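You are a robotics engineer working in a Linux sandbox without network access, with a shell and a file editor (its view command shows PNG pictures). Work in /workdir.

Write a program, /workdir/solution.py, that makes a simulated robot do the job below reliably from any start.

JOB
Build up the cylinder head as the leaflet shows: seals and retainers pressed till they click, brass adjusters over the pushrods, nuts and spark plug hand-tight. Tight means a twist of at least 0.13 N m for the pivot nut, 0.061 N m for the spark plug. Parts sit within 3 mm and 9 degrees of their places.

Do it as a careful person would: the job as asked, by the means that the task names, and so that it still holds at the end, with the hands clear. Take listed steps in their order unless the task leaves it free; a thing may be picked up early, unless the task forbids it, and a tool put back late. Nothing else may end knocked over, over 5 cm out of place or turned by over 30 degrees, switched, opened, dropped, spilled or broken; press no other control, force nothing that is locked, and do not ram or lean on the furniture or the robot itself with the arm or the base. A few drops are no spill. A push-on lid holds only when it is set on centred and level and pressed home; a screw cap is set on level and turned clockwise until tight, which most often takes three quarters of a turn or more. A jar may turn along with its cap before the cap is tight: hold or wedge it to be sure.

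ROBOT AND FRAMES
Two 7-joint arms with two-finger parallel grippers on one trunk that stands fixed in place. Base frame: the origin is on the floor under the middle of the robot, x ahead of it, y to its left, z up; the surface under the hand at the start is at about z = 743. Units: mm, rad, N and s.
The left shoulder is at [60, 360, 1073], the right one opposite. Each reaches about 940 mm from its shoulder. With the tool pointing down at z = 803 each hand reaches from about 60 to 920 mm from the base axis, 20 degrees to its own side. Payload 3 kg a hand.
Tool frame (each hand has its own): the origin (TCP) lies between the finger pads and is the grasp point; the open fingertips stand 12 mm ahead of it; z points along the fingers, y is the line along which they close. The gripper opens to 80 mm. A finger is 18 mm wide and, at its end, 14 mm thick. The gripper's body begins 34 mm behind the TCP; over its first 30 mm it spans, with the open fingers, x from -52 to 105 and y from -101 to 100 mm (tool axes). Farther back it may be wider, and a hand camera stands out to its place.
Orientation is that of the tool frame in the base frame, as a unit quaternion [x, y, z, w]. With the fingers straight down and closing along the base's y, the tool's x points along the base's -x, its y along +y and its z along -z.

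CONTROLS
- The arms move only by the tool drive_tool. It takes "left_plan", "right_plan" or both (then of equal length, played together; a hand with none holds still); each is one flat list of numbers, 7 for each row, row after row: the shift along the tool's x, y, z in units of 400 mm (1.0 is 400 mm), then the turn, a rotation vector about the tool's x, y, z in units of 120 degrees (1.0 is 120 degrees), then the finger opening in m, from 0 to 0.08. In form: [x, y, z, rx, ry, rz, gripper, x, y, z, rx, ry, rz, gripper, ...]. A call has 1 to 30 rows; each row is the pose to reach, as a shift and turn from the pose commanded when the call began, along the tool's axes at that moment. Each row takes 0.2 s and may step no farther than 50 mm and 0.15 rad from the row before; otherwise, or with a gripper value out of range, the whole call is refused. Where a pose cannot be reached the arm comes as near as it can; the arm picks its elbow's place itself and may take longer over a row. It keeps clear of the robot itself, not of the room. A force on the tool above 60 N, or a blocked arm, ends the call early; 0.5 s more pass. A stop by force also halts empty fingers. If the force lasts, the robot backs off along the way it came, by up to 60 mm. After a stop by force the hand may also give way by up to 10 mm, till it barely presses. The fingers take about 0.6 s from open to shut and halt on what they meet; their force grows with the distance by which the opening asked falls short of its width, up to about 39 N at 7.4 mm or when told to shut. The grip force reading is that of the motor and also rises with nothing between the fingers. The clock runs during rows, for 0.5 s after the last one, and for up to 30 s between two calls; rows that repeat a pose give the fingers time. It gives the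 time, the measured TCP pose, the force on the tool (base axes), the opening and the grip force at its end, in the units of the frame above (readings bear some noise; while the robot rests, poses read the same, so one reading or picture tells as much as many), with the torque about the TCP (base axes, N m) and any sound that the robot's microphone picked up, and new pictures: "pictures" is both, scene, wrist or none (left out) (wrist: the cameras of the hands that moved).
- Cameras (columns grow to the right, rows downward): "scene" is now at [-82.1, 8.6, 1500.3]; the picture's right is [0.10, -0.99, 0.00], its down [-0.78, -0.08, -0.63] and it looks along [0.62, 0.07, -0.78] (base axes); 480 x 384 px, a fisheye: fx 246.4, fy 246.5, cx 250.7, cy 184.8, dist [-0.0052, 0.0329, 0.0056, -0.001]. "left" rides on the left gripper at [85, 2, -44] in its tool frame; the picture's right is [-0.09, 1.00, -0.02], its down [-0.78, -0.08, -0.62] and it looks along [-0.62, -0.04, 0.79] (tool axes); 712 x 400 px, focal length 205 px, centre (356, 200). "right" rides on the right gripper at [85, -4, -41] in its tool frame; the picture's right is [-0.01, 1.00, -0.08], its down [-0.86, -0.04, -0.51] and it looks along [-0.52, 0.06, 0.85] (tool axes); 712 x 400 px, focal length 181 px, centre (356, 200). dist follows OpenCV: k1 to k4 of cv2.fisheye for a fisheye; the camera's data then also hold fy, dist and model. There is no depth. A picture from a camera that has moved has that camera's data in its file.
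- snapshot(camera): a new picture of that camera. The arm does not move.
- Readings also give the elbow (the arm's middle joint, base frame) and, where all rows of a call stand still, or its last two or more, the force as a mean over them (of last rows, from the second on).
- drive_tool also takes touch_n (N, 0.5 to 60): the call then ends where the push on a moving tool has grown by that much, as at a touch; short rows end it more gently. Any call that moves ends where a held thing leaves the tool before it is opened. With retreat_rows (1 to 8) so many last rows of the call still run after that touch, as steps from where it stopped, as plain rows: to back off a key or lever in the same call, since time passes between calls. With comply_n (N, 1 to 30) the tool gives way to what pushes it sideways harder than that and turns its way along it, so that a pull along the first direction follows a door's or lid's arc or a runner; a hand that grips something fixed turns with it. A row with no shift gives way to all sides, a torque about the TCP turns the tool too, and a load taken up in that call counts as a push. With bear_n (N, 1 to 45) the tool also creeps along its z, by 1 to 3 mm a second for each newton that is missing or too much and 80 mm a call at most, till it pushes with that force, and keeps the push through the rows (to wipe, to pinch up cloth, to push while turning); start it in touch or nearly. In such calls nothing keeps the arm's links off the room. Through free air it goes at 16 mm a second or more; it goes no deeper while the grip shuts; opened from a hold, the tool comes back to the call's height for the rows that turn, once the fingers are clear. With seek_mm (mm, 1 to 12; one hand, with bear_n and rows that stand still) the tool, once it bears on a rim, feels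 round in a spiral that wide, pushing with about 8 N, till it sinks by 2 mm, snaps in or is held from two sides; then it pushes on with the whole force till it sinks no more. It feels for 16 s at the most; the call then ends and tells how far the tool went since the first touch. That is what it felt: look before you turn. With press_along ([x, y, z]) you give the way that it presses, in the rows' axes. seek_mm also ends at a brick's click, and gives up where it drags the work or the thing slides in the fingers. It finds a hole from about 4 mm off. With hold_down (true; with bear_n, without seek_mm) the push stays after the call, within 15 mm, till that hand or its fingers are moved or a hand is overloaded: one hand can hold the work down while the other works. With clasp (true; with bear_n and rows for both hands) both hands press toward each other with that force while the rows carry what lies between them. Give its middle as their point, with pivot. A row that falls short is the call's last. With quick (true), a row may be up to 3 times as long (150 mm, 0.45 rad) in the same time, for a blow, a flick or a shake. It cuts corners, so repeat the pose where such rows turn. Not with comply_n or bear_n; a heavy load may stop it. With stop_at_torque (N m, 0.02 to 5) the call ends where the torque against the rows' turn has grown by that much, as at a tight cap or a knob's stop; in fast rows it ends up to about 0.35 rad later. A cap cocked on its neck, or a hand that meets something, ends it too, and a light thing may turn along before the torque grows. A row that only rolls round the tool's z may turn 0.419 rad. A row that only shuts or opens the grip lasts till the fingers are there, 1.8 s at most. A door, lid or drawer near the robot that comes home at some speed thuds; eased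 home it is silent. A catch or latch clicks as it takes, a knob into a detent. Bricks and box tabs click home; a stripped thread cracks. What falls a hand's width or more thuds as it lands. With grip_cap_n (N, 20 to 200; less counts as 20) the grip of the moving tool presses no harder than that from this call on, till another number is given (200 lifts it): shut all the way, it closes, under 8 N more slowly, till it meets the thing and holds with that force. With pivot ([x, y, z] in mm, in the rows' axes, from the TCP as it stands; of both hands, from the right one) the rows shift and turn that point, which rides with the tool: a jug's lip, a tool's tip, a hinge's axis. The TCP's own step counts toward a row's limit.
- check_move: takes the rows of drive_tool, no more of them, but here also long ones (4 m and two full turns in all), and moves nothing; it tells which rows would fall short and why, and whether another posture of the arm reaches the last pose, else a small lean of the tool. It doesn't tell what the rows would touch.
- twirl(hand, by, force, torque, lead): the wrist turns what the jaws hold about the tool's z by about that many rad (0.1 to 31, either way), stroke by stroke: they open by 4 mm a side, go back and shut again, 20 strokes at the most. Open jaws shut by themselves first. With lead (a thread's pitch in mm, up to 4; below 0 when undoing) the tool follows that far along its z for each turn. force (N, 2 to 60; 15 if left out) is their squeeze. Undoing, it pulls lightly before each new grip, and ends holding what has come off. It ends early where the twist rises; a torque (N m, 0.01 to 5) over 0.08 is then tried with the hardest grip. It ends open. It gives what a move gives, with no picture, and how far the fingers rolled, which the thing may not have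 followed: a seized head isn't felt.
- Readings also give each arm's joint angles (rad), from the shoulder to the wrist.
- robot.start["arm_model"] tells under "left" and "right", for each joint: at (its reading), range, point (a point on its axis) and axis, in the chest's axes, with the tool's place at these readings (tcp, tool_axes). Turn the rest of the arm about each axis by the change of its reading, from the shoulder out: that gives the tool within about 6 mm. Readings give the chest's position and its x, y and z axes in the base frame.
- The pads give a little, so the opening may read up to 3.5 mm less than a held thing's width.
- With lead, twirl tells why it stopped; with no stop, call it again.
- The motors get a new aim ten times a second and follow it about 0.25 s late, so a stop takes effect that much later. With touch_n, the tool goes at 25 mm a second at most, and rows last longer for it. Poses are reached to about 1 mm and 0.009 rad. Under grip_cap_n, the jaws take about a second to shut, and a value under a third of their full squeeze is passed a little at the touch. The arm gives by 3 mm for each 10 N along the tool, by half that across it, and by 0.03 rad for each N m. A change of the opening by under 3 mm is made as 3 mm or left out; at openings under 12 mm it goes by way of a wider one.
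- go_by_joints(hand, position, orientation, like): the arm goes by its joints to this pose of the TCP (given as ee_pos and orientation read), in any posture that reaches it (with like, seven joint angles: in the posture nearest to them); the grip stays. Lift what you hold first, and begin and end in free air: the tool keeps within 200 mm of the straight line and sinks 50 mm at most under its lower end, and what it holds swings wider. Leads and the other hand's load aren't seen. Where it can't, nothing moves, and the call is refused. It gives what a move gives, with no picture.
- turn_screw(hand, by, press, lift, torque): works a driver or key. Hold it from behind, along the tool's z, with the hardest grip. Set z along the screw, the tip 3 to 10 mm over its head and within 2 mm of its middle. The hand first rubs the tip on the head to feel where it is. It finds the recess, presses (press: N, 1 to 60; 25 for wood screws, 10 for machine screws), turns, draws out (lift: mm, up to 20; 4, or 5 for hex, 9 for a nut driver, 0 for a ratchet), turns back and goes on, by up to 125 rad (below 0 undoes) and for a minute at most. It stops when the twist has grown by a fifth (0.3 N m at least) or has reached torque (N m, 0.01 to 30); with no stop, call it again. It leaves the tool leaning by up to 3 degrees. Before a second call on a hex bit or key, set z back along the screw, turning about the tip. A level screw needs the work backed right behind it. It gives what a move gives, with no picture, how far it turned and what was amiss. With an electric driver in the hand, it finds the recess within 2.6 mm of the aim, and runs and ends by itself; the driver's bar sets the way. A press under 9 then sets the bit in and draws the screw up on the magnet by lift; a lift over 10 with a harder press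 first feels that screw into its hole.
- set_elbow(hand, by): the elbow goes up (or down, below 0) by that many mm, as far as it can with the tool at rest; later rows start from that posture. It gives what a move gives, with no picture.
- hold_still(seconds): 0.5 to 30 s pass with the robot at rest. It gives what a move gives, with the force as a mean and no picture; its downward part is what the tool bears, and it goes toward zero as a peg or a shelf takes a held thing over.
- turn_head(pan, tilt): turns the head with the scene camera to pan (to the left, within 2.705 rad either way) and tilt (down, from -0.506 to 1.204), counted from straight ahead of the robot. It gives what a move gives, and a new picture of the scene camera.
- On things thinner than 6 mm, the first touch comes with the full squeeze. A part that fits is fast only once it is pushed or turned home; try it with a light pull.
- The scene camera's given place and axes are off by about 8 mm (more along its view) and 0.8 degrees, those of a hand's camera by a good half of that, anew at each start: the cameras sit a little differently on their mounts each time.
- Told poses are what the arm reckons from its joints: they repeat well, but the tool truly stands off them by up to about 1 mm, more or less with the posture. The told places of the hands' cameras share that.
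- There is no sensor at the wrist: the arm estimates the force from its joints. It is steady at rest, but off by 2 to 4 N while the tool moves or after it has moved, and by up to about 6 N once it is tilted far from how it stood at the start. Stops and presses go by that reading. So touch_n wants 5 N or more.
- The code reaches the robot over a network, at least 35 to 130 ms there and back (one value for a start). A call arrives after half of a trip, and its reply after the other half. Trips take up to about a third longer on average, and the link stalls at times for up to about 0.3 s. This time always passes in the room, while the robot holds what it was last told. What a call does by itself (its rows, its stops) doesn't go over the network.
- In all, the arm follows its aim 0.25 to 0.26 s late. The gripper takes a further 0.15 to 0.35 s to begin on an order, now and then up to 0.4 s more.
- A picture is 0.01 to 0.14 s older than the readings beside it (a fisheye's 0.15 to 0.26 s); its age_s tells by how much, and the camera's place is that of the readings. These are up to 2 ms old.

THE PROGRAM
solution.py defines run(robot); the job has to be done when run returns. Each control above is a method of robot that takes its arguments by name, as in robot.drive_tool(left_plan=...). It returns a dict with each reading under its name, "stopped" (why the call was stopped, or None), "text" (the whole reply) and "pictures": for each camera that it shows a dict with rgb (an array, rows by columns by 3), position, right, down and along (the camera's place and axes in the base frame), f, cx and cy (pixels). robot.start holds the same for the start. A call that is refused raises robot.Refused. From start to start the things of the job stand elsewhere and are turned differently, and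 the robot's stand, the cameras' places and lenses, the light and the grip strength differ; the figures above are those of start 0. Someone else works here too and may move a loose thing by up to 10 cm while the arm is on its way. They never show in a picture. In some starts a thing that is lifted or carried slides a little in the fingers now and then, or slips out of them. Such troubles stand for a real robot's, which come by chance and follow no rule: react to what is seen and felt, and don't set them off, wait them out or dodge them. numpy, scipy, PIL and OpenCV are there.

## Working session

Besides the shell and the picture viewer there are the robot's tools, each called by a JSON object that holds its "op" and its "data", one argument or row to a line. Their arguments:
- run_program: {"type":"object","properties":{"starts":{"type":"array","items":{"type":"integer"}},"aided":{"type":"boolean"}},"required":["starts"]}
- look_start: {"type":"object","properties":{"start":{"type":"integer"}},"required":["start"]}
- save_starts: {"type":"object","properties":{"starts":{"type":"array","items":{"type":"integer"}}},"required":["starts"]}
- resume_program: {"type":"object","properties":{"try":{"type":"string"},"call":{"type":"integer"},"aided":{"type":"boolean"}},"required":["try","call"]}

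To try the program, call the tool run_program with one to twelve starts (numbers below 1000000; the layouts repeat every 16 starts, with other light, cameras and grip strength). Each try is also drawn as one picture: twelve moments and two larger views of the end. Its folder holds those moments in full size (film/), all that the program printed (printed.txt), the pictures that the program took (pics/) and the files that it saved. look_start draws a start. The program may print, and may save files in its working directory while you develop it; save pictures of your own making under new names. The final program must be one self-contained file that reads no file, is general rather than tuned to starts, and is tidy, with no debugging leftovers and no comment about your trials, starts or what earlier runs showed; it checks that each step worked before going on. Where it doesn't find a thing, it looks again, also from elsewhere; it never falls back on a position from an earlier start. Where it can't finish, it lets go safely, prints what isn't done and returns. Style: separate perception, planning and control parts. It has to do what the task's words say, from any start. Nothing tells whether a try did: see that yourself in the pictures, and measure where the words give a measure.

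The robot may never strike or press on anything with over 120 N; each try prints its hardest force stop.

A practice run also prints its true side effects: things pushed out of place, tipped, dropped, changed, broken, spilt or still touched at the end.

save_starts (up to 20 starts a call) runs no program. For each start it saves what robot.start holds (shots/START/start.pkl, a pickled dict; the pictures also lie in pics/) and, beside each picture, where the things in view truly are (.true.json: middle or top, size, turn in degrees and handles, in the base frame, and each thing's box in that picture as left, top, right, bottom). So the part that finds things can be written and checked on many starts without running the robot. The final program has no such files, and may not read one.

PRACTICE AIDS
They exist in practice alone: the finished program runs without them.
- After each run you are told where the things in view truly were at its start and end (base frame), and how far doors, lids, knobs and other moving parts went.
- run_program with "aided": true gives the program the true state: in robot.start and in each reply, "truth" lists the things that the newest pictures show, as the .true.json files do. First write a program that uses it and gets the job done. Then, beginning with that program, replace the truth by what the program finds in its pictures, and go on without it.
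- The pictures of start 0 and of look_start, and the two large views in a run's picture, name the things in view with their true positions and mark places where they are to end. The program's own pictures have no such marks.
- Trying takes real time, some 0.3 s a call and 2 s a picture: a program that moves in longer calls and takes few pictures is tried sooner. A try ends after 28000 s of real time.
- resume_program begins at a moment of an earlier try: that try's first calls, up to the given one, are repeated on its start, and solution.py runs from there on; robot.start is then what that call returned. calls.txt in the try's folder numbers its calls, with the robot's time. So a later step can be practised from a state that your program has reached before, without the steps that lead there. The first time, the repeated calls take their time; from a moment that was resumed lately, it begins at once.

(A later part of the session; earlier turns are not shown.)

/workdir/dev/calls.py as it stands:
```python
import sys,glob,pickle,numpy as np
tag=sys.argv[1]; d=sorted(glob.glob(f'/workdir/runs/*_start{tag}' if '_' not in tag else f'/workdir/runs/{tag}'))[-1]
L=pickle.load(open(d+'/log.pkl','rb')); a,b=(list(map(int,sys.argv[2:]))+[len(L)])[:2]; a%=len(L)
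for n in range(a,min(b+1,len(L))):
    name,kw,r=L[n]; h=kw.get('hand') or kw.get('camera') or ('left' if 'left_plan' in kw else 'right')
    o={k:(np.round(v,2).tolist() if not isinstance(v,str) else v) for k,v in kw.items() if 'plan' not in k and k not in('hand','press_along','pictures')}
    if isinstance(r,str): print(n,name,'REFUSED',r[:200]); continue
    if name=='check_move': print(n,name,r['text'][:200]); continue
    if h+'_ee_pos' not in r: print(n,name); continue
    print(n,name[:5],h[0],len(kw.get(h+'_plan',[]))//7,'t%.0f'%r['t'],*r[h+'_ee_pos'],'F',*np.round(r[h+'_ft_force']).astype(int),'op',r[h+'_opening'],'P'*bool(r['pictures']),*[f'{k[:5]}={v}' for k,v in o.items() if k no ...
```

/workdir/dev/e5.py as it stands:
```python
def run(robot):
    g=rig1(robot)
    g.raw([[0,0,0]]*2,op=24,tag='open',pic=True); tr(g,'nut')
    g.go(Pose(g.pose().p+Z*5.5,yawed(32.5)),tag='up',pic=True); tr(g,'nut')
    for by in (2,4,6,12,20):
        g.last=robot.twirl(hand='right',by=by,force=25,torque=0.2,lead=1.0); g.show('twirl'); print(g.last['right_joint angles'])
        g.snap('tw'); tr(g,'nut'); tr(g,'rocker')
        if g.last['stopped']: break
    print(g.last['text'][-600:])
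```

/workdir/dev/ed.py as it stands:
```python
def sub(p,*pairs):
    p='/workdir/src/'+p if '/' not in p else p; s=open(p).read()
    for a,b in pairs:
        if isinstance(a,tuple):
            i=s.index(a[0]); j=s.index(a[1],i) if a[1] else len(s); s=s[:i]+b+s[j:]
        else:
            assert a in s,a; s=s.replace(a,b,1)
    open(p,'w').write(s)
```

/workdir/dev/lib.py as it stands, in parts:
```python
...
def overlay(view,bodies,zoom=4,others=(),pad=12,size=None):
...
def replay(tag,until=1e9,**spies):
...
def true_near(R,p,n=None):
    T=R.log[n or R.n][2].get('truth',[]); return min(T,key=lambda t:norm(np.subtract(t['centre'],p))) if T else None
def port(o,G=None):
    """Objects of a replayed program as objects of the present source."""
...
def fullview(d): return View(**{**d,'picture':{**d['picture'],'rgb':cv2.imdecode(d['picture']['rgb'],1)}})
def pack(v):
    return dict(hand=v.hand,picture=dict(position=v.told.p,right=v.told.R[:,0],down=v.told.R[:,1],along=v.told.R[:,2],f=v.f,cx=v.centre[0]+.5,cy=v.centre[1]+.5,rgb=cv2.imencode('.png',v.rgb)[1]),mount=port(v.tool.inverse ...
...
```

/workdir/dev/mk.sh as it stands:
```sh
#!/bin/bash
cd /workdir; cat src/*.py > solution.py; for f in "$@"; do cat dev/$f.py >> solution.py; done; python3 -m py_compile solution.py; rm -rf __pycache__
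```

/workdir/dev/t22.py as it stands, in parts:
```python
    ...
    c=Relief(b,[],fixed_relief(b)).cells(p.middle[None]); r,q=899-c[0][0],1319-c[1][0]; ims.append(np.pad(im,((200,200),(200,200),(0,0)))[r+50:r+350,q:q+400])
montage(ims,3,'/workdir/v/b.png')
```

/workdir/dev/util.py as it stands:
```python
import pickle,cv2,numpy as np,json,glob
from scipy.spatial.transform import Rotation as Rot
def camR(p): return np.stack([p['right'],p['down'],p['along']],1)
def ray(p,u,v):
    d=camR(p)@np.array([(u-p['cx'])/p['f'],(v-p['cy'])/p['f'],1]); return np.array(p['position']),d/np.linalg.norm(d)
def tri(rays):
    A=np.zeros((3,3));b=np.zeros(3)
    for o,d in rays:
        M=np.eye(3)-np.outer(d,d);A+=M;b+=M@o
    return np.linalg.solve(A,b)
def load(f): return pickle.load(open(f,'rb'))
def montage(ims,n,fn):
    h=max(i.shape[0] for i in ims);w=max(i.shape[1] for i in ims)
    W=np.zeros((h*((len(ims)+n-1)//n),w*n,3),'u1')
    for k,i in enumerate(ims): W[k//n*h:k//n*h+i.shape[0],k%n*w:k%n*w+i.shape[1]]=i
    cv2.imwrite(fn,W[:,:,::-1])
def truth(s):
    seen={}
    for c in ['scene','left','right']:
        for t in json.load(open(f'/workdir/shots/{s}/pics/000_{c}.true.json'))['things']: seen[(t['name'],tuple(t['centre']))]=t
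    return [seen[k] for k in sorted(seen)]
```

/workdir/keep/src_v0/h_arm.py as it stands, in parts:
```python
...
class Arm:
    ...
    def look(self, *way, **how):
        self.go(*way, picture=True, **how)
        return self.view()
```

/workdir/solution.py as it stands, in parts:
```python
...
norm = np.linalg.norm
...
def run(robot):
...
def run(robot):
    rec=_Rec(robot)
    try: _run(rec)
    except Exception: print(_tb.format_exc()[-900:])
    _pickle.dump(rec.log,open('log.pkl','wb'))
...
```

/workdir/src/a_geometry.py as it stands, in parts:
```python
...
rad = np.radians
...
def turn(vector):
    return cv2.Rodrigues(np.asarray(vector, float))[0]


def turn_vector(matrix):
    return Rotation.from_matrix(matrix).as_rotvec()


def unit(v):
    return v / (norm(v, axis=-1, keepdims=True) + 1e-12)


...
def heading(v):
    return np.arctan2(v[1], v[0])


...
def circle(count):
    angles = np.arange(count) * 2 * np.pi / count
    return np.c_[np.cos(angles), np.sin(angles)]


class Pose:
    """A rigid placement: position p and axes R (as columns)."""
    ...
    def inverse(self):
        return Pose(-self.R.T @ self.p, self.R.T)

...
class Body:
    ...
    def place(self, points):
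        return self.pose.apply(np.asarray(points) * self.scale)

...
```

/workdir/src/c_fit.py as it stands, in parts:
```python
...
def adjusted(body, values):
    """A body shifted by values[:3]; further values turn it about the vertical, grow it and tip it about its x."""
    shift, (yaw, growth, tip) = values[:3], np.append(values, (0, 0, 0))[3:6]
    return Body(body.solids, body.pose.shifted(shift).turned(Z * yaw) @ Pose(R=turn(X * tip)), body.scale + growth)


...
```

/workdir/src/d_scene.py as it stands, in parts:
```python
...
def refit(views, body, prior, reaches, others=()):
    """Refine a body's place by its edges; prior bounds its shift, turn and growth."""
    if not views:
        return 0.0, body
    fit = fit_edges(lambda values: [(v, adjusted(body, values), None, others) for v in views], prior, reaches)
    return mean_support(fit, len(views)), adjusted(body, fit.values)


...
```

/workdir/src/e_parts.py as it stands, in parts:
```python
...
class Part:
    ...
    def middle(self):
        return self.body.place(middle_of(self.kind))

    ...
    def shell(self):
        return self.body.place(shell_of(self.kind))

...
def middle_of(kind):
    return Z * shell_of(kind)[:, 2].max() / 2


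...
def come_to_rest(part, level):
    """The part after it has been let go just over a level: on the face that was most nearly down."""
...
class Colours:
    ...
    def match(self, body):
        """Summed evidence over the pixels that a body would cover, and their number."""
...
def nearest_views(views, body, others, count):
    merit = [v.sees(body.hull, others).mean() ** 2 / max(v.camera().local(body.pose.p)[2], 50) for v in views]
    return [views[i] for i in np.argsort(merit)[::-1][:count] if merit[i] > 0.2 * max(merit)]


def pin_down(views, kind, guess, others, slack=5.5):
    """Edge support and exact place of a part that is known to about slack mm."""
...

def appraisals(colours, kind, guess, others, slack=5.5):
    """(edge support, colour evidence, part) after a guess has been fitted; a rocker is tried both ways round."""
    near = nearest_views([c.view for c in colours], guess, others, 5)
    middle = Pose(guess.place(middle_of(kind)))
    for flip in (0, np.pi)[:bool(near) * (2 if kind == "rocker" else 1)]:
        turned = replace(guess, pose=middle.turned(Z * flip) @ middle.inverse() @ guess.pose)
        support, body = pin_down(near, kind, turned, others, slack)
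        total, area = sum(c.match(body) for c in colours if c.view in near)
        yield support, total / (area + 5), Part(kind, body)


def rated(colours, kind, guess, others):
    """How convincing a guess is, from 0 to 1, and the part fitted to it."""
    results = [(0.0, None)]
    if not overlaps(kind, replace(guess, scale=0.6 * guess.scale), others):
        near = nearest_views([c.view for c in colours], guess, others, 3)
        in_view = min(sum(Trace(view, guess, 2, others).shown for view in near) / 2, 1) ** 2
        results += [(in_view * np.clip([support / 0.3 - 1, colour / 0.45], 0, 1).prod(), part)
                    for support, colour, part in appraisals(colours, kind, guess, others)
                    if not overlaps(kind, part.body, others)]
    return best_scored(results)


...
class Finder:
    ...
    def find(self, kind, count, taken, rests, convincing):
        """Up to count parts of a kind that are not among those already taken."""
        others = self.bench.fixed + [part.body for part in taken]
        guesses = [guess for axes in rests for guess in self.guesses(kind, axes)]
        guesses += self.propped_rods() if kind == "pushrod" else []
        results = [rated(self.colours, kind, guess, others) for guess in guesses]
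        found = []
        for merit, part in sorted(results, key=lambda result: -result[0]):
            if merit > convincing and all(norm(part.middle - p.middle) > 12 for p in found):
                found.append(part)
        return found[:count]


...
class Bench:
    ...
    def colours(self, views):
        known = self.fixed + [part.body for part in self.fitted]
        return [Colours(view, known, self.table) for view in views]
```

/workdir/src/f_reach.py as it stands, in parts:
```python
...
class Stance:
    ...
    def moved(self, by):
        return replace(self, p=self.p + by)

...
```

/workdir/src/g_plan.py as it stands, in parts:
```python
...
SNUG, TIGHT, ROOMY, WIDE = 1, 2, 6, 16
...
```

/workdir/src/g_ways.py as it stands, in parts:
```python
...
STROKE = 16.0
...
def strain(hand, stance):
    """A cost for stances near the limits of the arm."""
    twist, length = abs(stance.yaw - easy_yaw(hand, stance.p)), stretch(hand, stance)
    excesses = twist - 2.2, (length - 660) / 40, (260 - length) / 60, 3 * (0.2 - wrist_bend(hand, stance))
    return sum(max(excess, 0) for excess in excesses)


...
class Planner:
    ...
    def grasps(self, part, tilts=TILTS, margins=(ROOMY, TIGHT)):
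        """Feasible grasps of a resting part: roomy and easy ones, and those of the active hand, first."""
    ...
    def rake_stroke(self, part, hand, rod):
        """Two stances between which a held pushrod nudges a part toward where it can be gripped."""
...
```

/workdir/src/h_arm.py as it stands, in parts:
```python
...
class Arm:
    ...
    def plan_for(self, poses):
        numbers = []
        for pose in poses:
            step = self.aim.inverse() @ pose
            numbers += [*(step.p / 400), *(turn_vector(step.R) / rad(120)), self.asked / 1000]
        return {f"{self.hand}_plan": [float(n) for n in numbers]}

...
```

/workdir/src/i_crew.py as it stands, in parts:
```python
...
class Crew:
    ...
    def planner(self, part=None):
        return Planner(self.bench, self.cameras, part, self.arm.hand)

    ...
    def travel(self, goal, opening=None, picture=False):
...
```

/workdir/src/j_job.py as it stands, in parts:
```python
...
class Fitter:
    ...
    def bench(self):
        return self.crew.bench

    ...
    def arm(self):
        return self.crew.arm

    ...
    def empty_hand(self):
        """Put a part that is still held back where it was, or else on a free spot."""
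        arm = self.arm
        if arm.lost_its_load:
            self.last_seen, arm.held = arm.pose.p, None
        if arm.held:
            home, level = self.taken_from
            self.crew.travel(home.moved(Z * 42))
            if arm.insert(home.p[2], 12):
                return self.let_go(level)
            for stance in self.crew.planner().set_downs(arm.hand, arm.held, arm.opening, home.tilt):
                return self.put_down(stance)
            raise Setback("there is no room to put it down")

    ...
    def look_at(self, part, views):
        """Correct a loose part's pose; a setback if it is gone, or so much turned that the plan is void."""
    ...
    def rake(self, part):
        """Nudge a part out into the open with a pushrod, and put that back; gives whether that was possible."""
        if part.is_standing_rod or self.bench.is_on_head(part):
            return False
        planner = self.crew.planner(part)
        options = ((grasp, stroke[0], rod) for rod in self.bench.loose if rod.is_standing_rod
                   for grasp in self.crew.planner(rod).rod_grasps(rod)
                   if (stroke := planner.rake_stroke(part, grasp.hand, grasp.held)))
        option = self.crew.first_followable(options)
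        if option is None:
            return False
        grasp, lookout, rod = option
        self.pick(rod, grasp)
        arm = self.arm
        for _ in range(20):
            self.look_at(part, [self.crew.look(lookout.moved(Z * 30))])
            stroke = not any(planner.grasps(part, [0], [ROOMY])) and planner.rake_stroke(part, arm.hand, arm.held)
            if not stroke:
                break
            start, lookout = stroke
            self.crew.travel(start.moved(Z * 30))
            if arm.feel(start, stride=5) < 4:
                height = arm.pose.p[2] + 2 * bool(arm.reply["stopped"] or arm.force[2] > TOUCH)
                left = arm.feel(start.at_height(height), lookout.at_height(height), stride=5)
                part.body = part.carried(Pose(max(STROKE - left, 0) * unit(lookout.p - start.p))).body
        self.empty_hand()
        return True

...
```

```bash
cd /workdir/dev && export OMP_NUM_THREADS=1 OPENBLAS_NUM_THREADS=1 && cat > r36.py <<'E'
from lib import *
tag,n0,n1=sys.argv[1],int(sys.argv[2]),int(sys.argv[3])
d=lambda a:round(np.degrees(a))
def cf(R,r,arm,way):
    if R.n>n0:
        G=R.G; low=[s for s,t in zip(way,way[1:]+[None]) if t is None or (t.p[2]>s.p[2]+5 and s.p[2]<830)][-2:]
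        print(R.n,arm.hand,[(s.p.round().tolist(),d(s.yaw),d(s.tilt),'tw',d(s.yaw-G['easy_yaw'](arm.hand,s.p)),'len',round(G['stretch'](arm.hand,s)),'bend',d(G['wrist_bend'](arm.hand,s))) for s in low],R.log[R.n][2]['text'][:int(os.environ.get('W',330))].replace('\n',' '))
replay(tag,n1,Arm__can_follow=cf)
E
python3 r36.py 026_start119 47 56;  W=60 python3 r36.py 026_start119 75 86; python3 calls.py 026_start119 75 84 | cut -c1-150; python3 calls.py 026_start117 315 342 | cut -c1-150
```

```text
DROP 6 pushrod: the pushrod slipped out of the fingers
48 right [([462.0, -29.0, 754.0], 127, 38, 'tw', 42, 'len', 476, 'bend', 31), ([655.0, -194.0, 849.0], 112, -52, 'tw', 51, 'len', 576, 'bend', 63)] right hand would fall short: row 4, 5, 6, 7 (row 4: joint 5, 6 at its end (1 is at the shoulder); short by 3.0 mm and 0.628 rad; another posture of the arm reaches the last pose)
49 right [([462.0, -29.0, 754.0], 127, 38, 'tw', 42, 'len', 476, 'bend', 31), ([658.0, -193.0, 849.0], 127, -52, 'tw', 66, 'len', 621, 'bend', 81)] right hand would fall short: row 4, 5, 6, 7, 8, 9 (row 4: joint 5, 6 at its end (1 is at the shoulder); short by 3.0 mm and 0.628 rad; another posture of the arm reaches the last pose)
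50 right [([462.0, -29.0, 754.0], 127, 38, 'tw', 42, 'len', 476, 'bend', 31), ([660.0, -191.0, 849.0], 142, -52, 'tw', 81, 'len', 662, 'bend', 96)] right hand would fall short: row 4, 5, 6, 7, 8, 9 (row 4: joint 5, 6 at its end (1 is at the shoulder); short by 3.0 mm and 0.628 rad; another posture of the arm reaches the last pose)
51 right [([462.0, -29.0, 754.0], 127, 38, 'tw', 42, 'len', 476, 'bend', 31), ([655.0, -194.0, 849.0], 112, -52, 'tw', 51, 'len', 576, 'bend', 63)] right hand would fall short: row 4, 5, 6, 7 (row 4: joint 5, 6 at its end (1 is at the shoulder); short by 3.0 mm and 0.628 rad; another posture of the arm reaches the last pose)
52 right [([462.0, -29.0, 754.0], 127, 38, 'tw', 42, 'len', 476, 'bend', 31), ([658.0, -193.0, 849.0], 127, -52, 'tw', 66, 'len', 621, 'bend', 81)] right hand would fall short: row 4, 5, 6, 7, 8, 9 (row 4: joint 5, 6 at its end (1 is at the shoulder); short by 3.0 mm and 0.628 rad; another posture of the arm reaches the last pose)
53 right [([462.0, -29.0, 754.0], 127, 38, 'tw', 42, 'len', 476, 'bend', 31), ([660.0, -191.0, 849.0], 142, -52, 'tw', 81, 'len', 662, 'bend', 96)] right hand would fall short: row 4, 5, 6, 7, 8, 9 (row 4: joint 5, 6 at its end (1 is at the shoulder); short by 3.0 mm and 0.628 rad; another posture of the arm reaches the last pose)
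54 right [([462.0, -29.0, 754.0], 127, 45, 'tw', 42, 'len', 486, 'bend', 36), ([652.0, -195.0, 849.0], 97, -45, 'tw', 36, 'len', 526, 'bend', 37)] right hand would fall short: row 4, 5, 6, 7 (row 4: joint 5, 6 at its end (1 is at the shoulder); short by 2.0 mm and 0.646 rad; another posture of the arm reaches the last pose)
55 right [([462.0, -29.0, 752.0], -53, 0, 'tw', -138, 'len', 447, 'bend', 18), ([462.0, -29.0, 752.0], -53, 0, 'tw', -138, 'len', 448, 'bend', 18)] every row is in reach
DROP 6 pushrod: the pushrod slipped out of the fingers
pushrod: the pushrod slipped out of the fingers
79 right [([490.0, -45.0, 799.0], 27, 1, 'tw', -54, 'len', 453, 'bend', 25), ([486.0, -23.0, 751.0], 82, 1, 'tw', -2, 'len', 472, 'bend', 21)] every row is in reach
pushrod: the pushrod is not where it was
84 right [([508.0, 83.0, 764.0], -8, 0, 'tw', -98, 'len', 552, 'bend', 32), ([493.0, 25.0, 763.0], -8, 0, 'tw', -95, 'len', 502, 'bend', 25)] every row is in reach
75 drive r 2 t173 463.5 -31.7 752.2 F -2 0 1 op 4.3 P   
76 drive r 6 t175 462.1 -28.9 794.4 F -1 0 2 op 0.0  the held thing left the tool  
77 drive r 10 t177 432.2 -24.2 908.9 F 0 0 0 op 79.9 P   
78 drive r 14 t181 453.0 -57.0 908.9 F 1 0 1 op 79.9 P   
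79 check_move every row is in reach
80 drive r 20 t189 498.1 -77.8 801.5 F 0 1 2 op 24.0 P   
81 drive r 9 t192 449.2 -47.9 908.9 F 0 0 1 op 79.9 P   
82 drive r 14 t195 469.4 -80.5 909.3 F -2 1 2 op 79.9 P   
83 drive r 22 t200 467.8 -23.1 908.9 F -1 -1 2 op 79.9 P   
84 check_move every row is in reach
315 drive r 4 t828 514.3 -271.4 795.0 F 2 1 0 op 14.7    
316 check_move every row is in reach
317 drive r 9 t832 532.7 -296.2 803.2 F 1 1 0 op 23.7 P   
318 drive r 14 t836 533.2 -297.6 764.6 F 2 -1 1 op 23.7 P TOUCH  
319 drive r 2 t837 533.1 -297.6 764.7 F 2 -1 0 op 23.7    
320 drive r 3 t838 532.5 -297.4 791.5 F 1 0 -3 op 23.7    
321 drive r 12 t841 485.1 -270.3 908.2 F 1 1 0 op 80.0 P   
322 drive r 14 t844 505.3 -302.0 907.5 F 1 0 0 op 80.0 P   
323 drive r 22 t849 502.3 -245.9 907.6 F 3 -1 -1 op 80.0 P   
324 check_move right hand would fall short: row 6, 7 (row 6: joint 7 at its end (1 is at the shoulder); short by 39.0 mm and 2.339 rad; another postur
325 check_move right hand would fall short: row 6, 7 (row 6: the arm is stretched; short by 38.0 mm and 2.217 rad; another posture of the arm reaches 
326 check_move right hand would fall short: row 6, 7 (row 6: the arm is stretched; short by 38.0 mm and 2.217 rad; another posture of the arm reaches 
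327 check_move right hand would fall short: row 6, 7 (row 6: joint 7 at its end (1 is at the shoulder); short by 39.0 mm and 2.339 rad; another postur
328 check_move every row is in reach
329 drive r 12 t857 628.8 117.2 801.2 F 3 -1 0 op 24.2 P   
330 drive r 14 t861 629.2 118.7 750.7 F 0 0 2 op 24.2 P   
331 drive r 2 t862 629.2 118.6 750.7 F 0 0 2 op 4.4 P   
332 drive r 19 t867 567.5 156.1 770.0 F 1 2 1 op 4.4    
333 drive r 11 t869 567.5 156.3 750.7 F 1 1 0 op 4.4  TOUCH  
334 drive r 12 t872 567.7 156.1 750.8 F 1 1 0 op 8.7    
335 drive r 2 t874 567.7 156.1 750.8 F 1 1 0 op 14.7    
336 drive r 4 t875 567.4 155.6 795.0 F 0 -1 -1 op 14.7    
337 check_move every row is in reach
338 drive r 25 t883 533.0 -296.5 803.8 F 1 1 1 op 23.7 P   
339 drive r 14 t886 533.0 -296.6 764.5 F -1 0 3 op 23.7 P TOUCH  
340 drive r 2 t887 533.0 -296.6 764.5 F -1 0 3 op 23.7    
341 drive r 3 t888 533.2 -296.4 792.3 F 1 -2 -2 op 23.7    
342 drive r 13 t891 329.8 -540.9 1109.4 F 1 2 1 op 23.7    
```

```bash
cd /workdir/dev && export OMP_NUM_THREADS=1 OPENBLAS_NUM_THREADS=1 && python3 calls.py 026_start117 28 45 | cut -c1-150;  python3 calls.py 026_start117 105 122 | cut -c1-170; cat > r37.py <<'E'
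from lib import *
tag,n1=sys.argv[1],int(sys.argv[2])
def f(R,r,views,*a,**k): print(R.n,'found',[(p.kind,p.middle.round(),round(p.uprightness,2),round(np.degrees(heading(p.level_axis)))) for p in r if len(r)<5],[(t['centre'],t['yaw']+90) for t in R.log[R.n][2].get('truth',[]) if t['name']=='pushrod'])
def s(R,r,views,part,b): print(R.n,'sighted',r and (r.middle.round(),round(np.degrees(heading(r.level_axis)))),(t:=true_near(R,part.middle))['centre'],t['yaw']+90)
R=replay(tag,n1,find_parts=f,sighted=s)
for n in map(int,sys.argv[3:]): print(n,R.log[n][2]['right_joint angles'])
E
python3 r37.py 026_start119 84 28 42 44 47 58; python3 r37.py 026_start117 62
```

```text
28 drive r 2 t95 710.0 -356.6 822.9 F 2 -3 0 op 4.6 P   
29 drive r 11 t98 651.8 -269.6 851.7 F 1 1 1 op 4.6 P   
30 drive r 5 t100 654.7 -270.0 851.4 F 0 2 1 op 4.6    
31 drive r 8 t102 654.5 -269.0 821.6 F -1 -2 1 op 4.8    
32 drive r 7 t104 652.5 -288.7 822.1 F 2 2 -1 op 4.8    
33 drive r 6 t106 652.4 -287.9 851.6 F 0 -1 2 op 4.8 P   
34 drive r 3 t107 663.5 -297.4 851.7 F 1 0 2 op 4.8    
35 drive r 8 t109 663.4 -297.0 821.3 F 1 -1 1 op 4.8    
36 drive r 7 t111 652.4 -281.6 821.9 F 2 0 -1 op 4.8    
37 drive r 6 t113 652.1 -282.2 851.0 F 1 -1 0 op 4.8 P   
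38 drive r 6 t115 651.9 -262.6 851.7 F 0 1 2 op 4.8    
39 drive r 8 t117 652.6 -263.3 821.6 F 2 1 0 op 4.8    
40 drive r 7 t119 650.5 -282.5 821.3 F 1 2 -1 op 4.8    
41 drive r 6 t121 650.6 -282.2 851.3 F 2 -1 0 op 4.8 P   
42 drive r 3 t122 655.3 -274.3 852.0 F 1 0 0 op 4.8    
43 drive r 8 t124 656.0 -274.5 821.5 F 1 1 1 op 4.8    
44 drive r 7 t126 653.5 -293.3 821.2 F 0 2 -2 op 4.8    
45 drive r 6 t128 653.5 -293.3 851.0 F 1 -1 1 op 4.8 P   
105 drive r 6 t241 652.8 -284.7 851.3 F 0 0 0 op 4.8 P   
106 drive r 3 t243 657.1 -277.5 851.6 F 1 2 -1 op 4.8    
107 drive r 8 t245 656.4 -277.2 821.0 F 3 1 -1 op 4.8    
108 drive r 7 t247 653.6 -295.8 820.8 F 2 3 0 op 4.8    
109 drive r 8 t249 710.5 -354.9 863.9 F 3 2 0 op 4.8    
110 drive r 17 t251 710.5 -355.1 850.1 F 2 1 0 op 4.8  TOUCH  
111 drive r 8 t268 709.6 -354.0 848.5 F 0 -2 8 op 4.8  bear_=9 seek_=3   
112 drive r 12 t270 709.1 -353.1 848.2 F 1 1 0 op 4.8  TOUCH  
113 drive r 8 t287 704.6 -356.3 847.8 F 3 0 7 op 4.8  bear_=9 seek_=5   
114 drive r 11 t288 704.2 -355.3 848.0 F 0 1 1 op 4.8  TOUCH  
115 drive r 26 t294 561.7 127.6 841.5 F 0 -2 0 op 4.8    
116 drive r 11 t297 564.0 126.0 816.9 F 1 1 1 op 4.8  TOUCH  
117 drive r 12 t300 564.0 126.0 816.8 F 1 1 1 op 9.7    
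118 drive r 2 t302 564.1 126.0 816.8 F 1 2 1 op 15.6    
119 drive r 3 t303 563.7 126.5 849.1 F 2 2 -2 op 15.6    
120 check_move every row is in reach
121 drive r 4 t306 564.0 125.0 868.8 F 2 2 0 op 23.7 P   
122 drive r 15 t310 568.6 125.2 819.1 F -2 0 1 op 23.7 P   
15 found [] [([635.0, -382.0, 788.0], 171.0), ([627.0, -432.0, 788.0], 171.0)]
17 sighted (array([ 630., -432.,  788.]), 0) [627.0, -432.0, 788.0] 171.0
DROP 6 pushrod: the pushrod slipped out of the fingers
24 found [('pushrod', array([ 694., -445.,  742.]), np.float64(0.04), 154)] [([635.0, -382.0, 788.0], 171.0), ([689.0, -444.0, 741.0], 153.0)]
26 sighted (array([ 635., -381.,  788.]), 0) [635.0, -382.0, 788.0] 171.0
40 sighted (array([ 693., -449.,  742.]), 153) [689.0, -444.0, 741.0] 153.0
56 sighted (array([479., -52., 742.]), 126) [479.0, -52.0, 741.0] 126.0
73 sighted (array([482., -57., 742.]), 127) [481.0, -55.0, 741.0] 127.0
pushrod: the pushrod slipped out of the fingers
78 found [('pushrod', array([479., -52., 743.]), np.float64(0.02), -54)] [([657.0, -140.0, 816.0], 204.0), ([479.0, -54.0, 741.0], 127.0)]
80 sighted None [479.0, -54.0, 741.0] 127.0
pushrod: the pushrod is not where it was
83 found [('pushrod', array([482., -54., 738.]), np.float64(-0.05), 127)] [([657.0, -140.0, 816.0], 204.0), ([479.0, -54.0, 741.0], 127.0)]
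28 [-0.239, 0.476, 0.197, 2.119, -0.176, 0.567, 0.258]
42 [-0.08, 0.77, -0.059, 1.775, 0.154, 0.799, 0.225]
44 [0.499, 0.562, 0.169, 2.265, 0.276, 0.328, 1.309]
47 [0.503, 0.442, 0.164, 2.304, 0.274, 0.41, 1.328]
58 [0.728, 0.555, -0.028, 2.272, 0.044, 0.319, 1.602]
15 found [] [([706.0, -357.0, 784.0], 173.0), ([700.0, -405.0, 784.0], 173.0)]
17 sighted (array([ 701., -405.,  784.]), 0) [700.0, -405.0, 784.0] 173.0
DROP 8 pushrod: the pushrod slipped out of the fingers
24 found [('pushrod', array([ 651., -280.,  740.]), np.float64(-0.07), 21)] [([708.0, -356.0, 784.0], 172.0), ([652.0, -280.0, 740.0], 200.0)]
26 sighted (array([ 711., -355.,  785.]), 0) [708.0, -356.0, 784.0] 172.0
29 sighted (array([ 654., -280.,  740.]), 19) [652.0, -280.0, 740.0] 200.0
33 sighted (array([ 658., -290.,  740.]), 19) [656.0, -291.0, 740.0] 21.0
37 sighted (array([ 651., -274.,  739.]), 18) [649.0, -275.0, 740.0] 199.0
41 sighted (array([ 654., -285.,  739.]), 18) [653.0, -285.0, 740.0] 19.0
45 sighted (array([ 658., -295.,  739.]), 20) [656.0, -296.0, 740.0] 201.0
49 sighted (array([ 653., -277.,  739.]), 18) [650.0, -278.0, 740.0] 19.0
53 sighted (array([ 656., -287.,  739.]), 18) [654.0, -288.0, 740.0] 200.0
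57 sighted (array([ 660., -298.,  739.]), 19) [657.0, -298.0, 740.0] 20.0
61 sighted (array([ 654., -282.,  739.]), 18) [652.0, -283.0, 740.0] 19.0
```

```bash
cd /workdir/dev && python3 - <<'E'
import pickle,numpy as np,glob,collections
L=pickle.load(open('/workdir/runs/026_start119/log.pkl','rb'))
np.set_printoptions(suppress=True,precision=2,linewidth=150)
plans=[]
for n in (48,54):
    v=np.array(L[n][1]['right_plan']).reshape(-1,7); r=v[:,3:6]*np.radians(120)
    if n==48: print(r)
    for i in range(1,len(r)):
        a=np.linalg.norm(r[i]); r[i]=min((r[i],r[i]*(1-2*np.pi/max(a,1e-9))),key=lambda q:np.linalg.norm(q-r[i-1]))
    w=v.copy(); w[:,3:6]=r/np.radians(120); plans+=[v.ravel().tolist(),w.ravel().tolist()]
open('/workdir/solution.py','w').write('def run(robot):\n    for p in %r:\n        print(robot.check_move(right_plan=p)["text"])\n'%plans)
C=collections.Counter()
for f in glob.glob('/workdir/runs/02[3-6]*/log.pkl'):
    for name,kw,rep in pickle.load(open(f,'rb')):
        if name=='check_move':
            r=np.array(list(kw.values())[0]).reshape(-1,7)[:,3:6]*np.radians(120)
            C[bool((np.linalg.norm(np.diff(r,axis=0),axis=1)>3).any()),'refused' if isinstance(rep,str) else 'every row' in rep['text']]+=1
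print(C)
E
sed -n 46,52p ../runs/026_start119/calls.txt | cut -c1-120
```

```text
[[ 0.   -0.    0.  ]
 [ 0.27  0.15 -1.01]
 [ 0.7   0.2  -1.98]
 [-1.28 -0.    2.87]
 [-1.28 -0.    2.87]
 [-1.28 -0.    2.87]
 [ 0.08 -0.03 -3.01]
 [-1.04 -0.2  -2.72]
 [-1.04 -0.2  -2.72]]
Counter({(False, True): 495, (True, False): 242})
46 140.8 s drive_tool
47 142.3 s drive_tool
48 144.2 s check_move
49 144.3 s check_move
50 144.4 s check_move
51 144.6 s check_move
52 144.7 s check_move
```

{"op": "resume_program", "data": {
  "try": "026_start119",
  "call": 47
}}

```text
start 119: the program ran to its end; ended at 143 s after 4 calls; force stops 0; side effects: none; picture: runs/027_start119/film.png
truly, at the start (base frame, mm): valve spring middle [509.0, 83.0, 752.0], turned -84.0 degrees; pushrod middle [635.0, -382.0, 788.0], turned 81.0 degrees; rocker arm middle [560.0, 165.0, 747.0], turned 166.0 degrees; valve spring middle [635.0, -38.0, 752.0], turned -13.0 degrees; pushrod middle [627.0, -432.0, 788.0], turned 81.0 degrees; rocker arm middle [701.0, -12.0, 747.0], turned 102.0 degrees; stem seal middle [488.0, -224.0, 743.0], turned -131.0 degrees; spring retainer middle [504.0, 182.0, 742.0], turned 164.0 degrees; pivot nut middle [529.0, -326.0, 744.0], turned -165.0 degrees; stem seal middle [826.0, 44.0, 743.0], turned 133.0 degrees; spring retainer middle [694.0, -400.0, 742.0], turned -60.0 degrees; pivot nut middle [454.0, 142.0, 744.0], turned 100.0 degrees; spark plug middle [586.0, -448.0, 748.0], turned 67.0 degrees
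truly, at the end (base frame, mm): valve spring middle [509.0, 83.0, 752.0], turned -84.0 degrees; pushrod middle [657.0, -140.0, 816.0], turned 114.0 degrees; rocker arm middle [560.0, 165.0, 747.0], turned 166.0 degrees; valve spring middle [635.0, -38.0, 752.0], turned -13.0 degrees; pushrod middle [479.0, -52.0, 741.0], turned 36.0 degrees; rocker arm middle [701.0, -12.0, 747.0], turned 102.0 degrees; stem seal middle [488.0, -224.0, 743.0], turned -131.0 degrees; spring retainer middle [504.0, 182.0, 742.0], turned 164.0 degrees; pivot nut middle [529.0, -326.0, 744.0], turned -165.0 degrees; stem seal middle [826.0, 44.0, 743.0], turned 133.0 degrees; spring retainer middle [694.0, -400.0, 742.0], turned -60.0 degrees; pivot nut middle [454.0, 142.0, 744.0], turned 100.0 degrees; spark plug middle [586.0, -448.0, 748.0], turned 67.0 degrees; leaflet middle [867.0, -221.0, 864.0], turned -107.0 degrees
right hand would fall short: row 4, 5, 6, 7 (row 4: joint 5, 6 at its end (1 is at the shoulder); short by 3.0 mm and 0.628 rad; another posture of the arm reaches the last pose)
every row is in reach
right hand would fall short: row 4, 5, 6, 7 (row 4: joint 5, 6 at its end (1 is at the shoulder); short by 2.0 mm and 0.646 rad; another posture of the arm reaches the last pose)
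every row is in reach
```

```bash
cd /workdir/dev && export OMP_NUM_THREADS=1 OPENBLAS_NUM_THREADS=1 && cat > x.py <<'E'
from ed import sub
sub('h_arm.py',
('''        numbers = []
        for pose in poses:
            step = self.aim.inverse() @ pose
            numbers += [*(step.p / 400), *(turn_vector(step.R) / rad(120)), self.asked / 1000]
''','''        """The rows for these poses, with a turn that grows on smoothly past half a circle."""
        numbers, before = [], np.zeros(3)
        for pose in poses:
            step = self.aim.inverse() @ pose
            short = turn_vector(step.R)
            long = short - 2 * np.pi * unit(short)
            before = short if norm(short - before) <= norm(long - before) else long
            numbers += [*(step.p / 400), *(before / rad(120)), self.asked / 1000]
'''),
('''        numbers, before = [], np.zeros(3)''','''        numbers, spin = [], np.zeros(3)'''),
('''            before = short if norm(short - before) <= norm(long - before) else long
            numbers += [*(step.p / 400), *(before / rad(120))''','''            spin = short if norm(short - spin) <= norm(long - spin) else long
            numbers += [*(step.p / 400), *(spin / rad(120))'''))
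sub('e_parts.py',
('''                found.append(part)
        return found[:count]
''','''                flat_rod = kind == "pushrod" and part.shell[:, 2].max() < self.bench.level + 12
                found.append(come_to_rest(part, self.bench.level) if flat_rod else part)
        return found[:count]
'''))
sub('j_job.py',
(('        arm = self.arm\n        for _ in range(20):','            self.crew.travel(start.moved'),'''        arm, direction = self.arm, np.zeros(3)
        for _ in range(20):
            self.look_at(part, [self.crew.look(lookout.moved(Z * 30))])
            stroke = not any(planner.grasps(part, [0], [ROOMY])) and planner.rake_stroke(part, arm.hand, arm.held)
            if not stroke or (direction @ (stroke[1].p - stroke[0].p) < 0 and any(planner.grasps(part))):
                break
            start, lookout = stroke
            direction = unit(lookout.p - start.p)
'''),
('max(STROKE - left, 0) * unit(lookout.p - start.p)','max(STROKE - left, 0) * direction'))
E
python3 x.py; cat > r38.py <<'E'
from lib import *
tag,n1=sys.argv[1],int(sys.argv[2]); ims=[]
def s(R,r,views,part,b):
    if part.lying:
        p=port(part,R.G); B=port(b,R.G); v=fullview(pack(views[0])); others=B.fixed
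        for q in (p,come_to_rest(p,B.level)):
            A=list(appraisals(B.colours([v]),p.kind,q.body,others,5.5)); print(R.n,B.level,q.middle,[(round(a,2),round(c,2)) for a,c,_ in A])
        ims.append(cv2.resize(overlay(v,[A[0][2].body if A else p.body],size=400,pad=50),(400,400)))
R=replay(tag,n1,sighted=s); montage(ims,4,'/workdir/v/b.png')
E
python3 r38.py 026_start119 81
```

```text
DROP 6 pushrod: the pushrod slipped out of the fingers
40 738.9787229185359 [ 693.674 -445.057  742.063] [(np.float64(0.52), np.float64(0.27))]
40 738.9787229185359 [ 693.674 -445.057  742.031] [(np.float64(0.52), np.float64(0.28))]
56 738.9787229185359 [480.959 -54.711 742.031] [(np.float64(0.67), np.float64(0.79))]
56 738.9787229185359 [480.959 -54.711 742.031] [(np.float64(0.67), np.float64(0.79))]
73 738.9787229185359 [481.767 -54.088 742.031] [(np.float64(0.62), np.float64(0.77))]
73 738.9787229185359 [481.767 -54.088 742.031] [(np.float64(0.62), np.float64(0.77))]
pushrod: the pushrod slipped out of the fingers
80 738.9787229185359 [478.868 -51.846 742.568] [(np.float64(0.28), np.float64(-0.0))]
80 738.9787229185359 [478.868 -51.846 742.031] [(np.float64(0.29), np.float64(-0.0))]
pushrod: the pushrod is not where it was
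```

View /workdir/v/b.png

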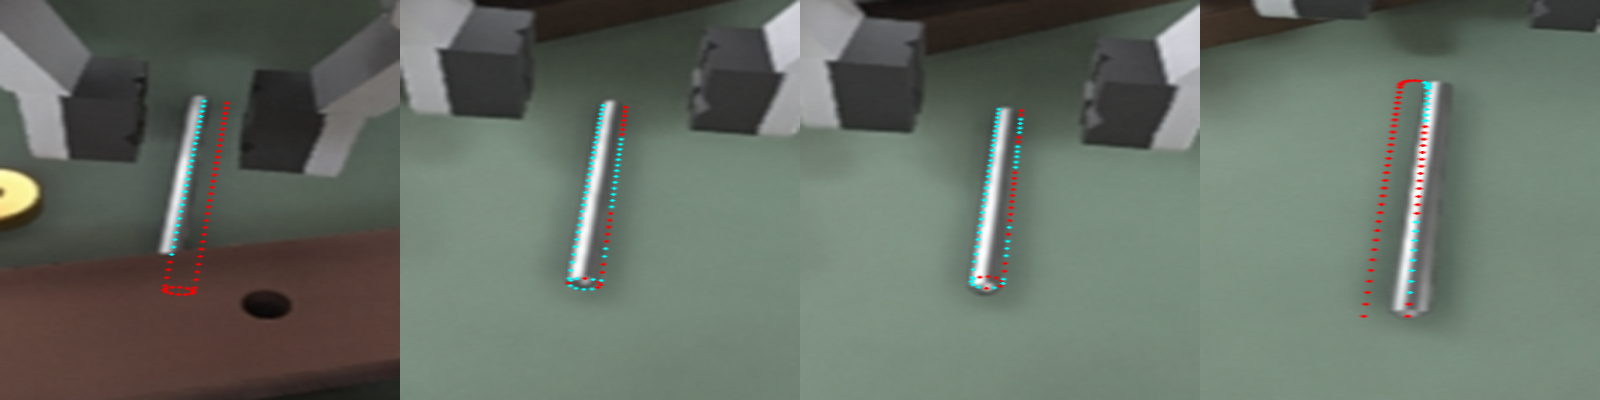

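```bash
cd /workdir/dev && export OMP_NUM_THREADS=1 OPENBLAS_NUM_THREADS=1 && cat > x.py <<'E'
from ed import sub
sub('e_parts.py',
(('def appraisals(','def rated('),'''def candidate_fits(views, kind, guess, others, slack):
    """Fits of a guess with their edge support, with the variants that edges alone cannot tell apart."""
    support, body = pin_down(views, kind, guess, others, slack)
    yield support, body
    if kind == "rocker":  # end for end
        middle = guess.place(middle_of(kind))
        turned = replace(guess, pose=Pose(middle, turn(Z * np.pi)) @ Pose(-middle) @ guess.pose)
        yield pin_down(views, kind, turned, others, slack)
    if kind == "pushrod":  # the gleam along it passes for one of its edges
        aside = 3 * unit(np.cross(Z, body.pose.R[:, 2]))
        for shift in (aside, -aside):
            yield refit(views, adjusted(body, shift), (0.5, 0.5, 0.1, 0.01), (1.5,), others)


def appraisals(colours, kind, guess, others, slack=5.5):
    """(edge support, colour evidence, part) for each fit of a guess."""
    near = nearest_views([c.view for c in colours], guess, others, 5)
    for support, body in candidate_fits(near, kind, guess, others, slack) if near else ():
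        total, area = sum(c.match(body) for c in colours if c.view in near)
        yield support, total / (area + 5), Part(kind, body)


'''))
E
python3 x.py; python3 r38.py 026_start119 81 | sed 's/np.float64//g'; ./mk.sh drop all rods rec; awk 'length>120' ../src/*.py
```

```text
DROP 6 pushrod: the pushrod slipped out of the fingers
40 738.9787229185359 [ 693.674 -445.057  742.063] [((0.52), (0.27)), ((0.12), (-0.21)), ((0.57), (0.61))]
40 738.9787229185359 [ 693.674 -445.057  742.031] [((0.52), (0.28)), ((0.13), (-0.19)), ((0.57), (0.64))]
56 738.9787229185359 [480.959 -54.711 742.031] [((0.67), (0.79)), ((0.43), (0.24)), ((0.49), (0.3))]
56 738.9787229185359 [480.959 -54.711 742.031] [((0.67), (0.79)), ((0.43), (0.24)), ((0.49), (0.3))]
73 738.9787229185359 [481.767 -54.088 742.031] [((0.62), (0.77)), ((0.45), (0.2)), ((0.51), (0.31))]
73 738.9787229185359 [481.767 -54.088 742.031] [((0.62), (0.77)), ((0.45), (0.2)), ((0.51), (0.31))]
pushrod: the pushrod slipped out of the fingers
80 738.9787229185359 [478.868 -51.846 742.568] [((0.28), (-0.0)), ((0.07), (-0.41)), ((0.24), (0.53))]
80 738.9787229185359 [478.868 -51.846 742.031] [((0.29), (-0.0)), ((0.08), (-0.41)), ((0.25), (0.56))]
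pushrod: the pushrod is not where it was
```

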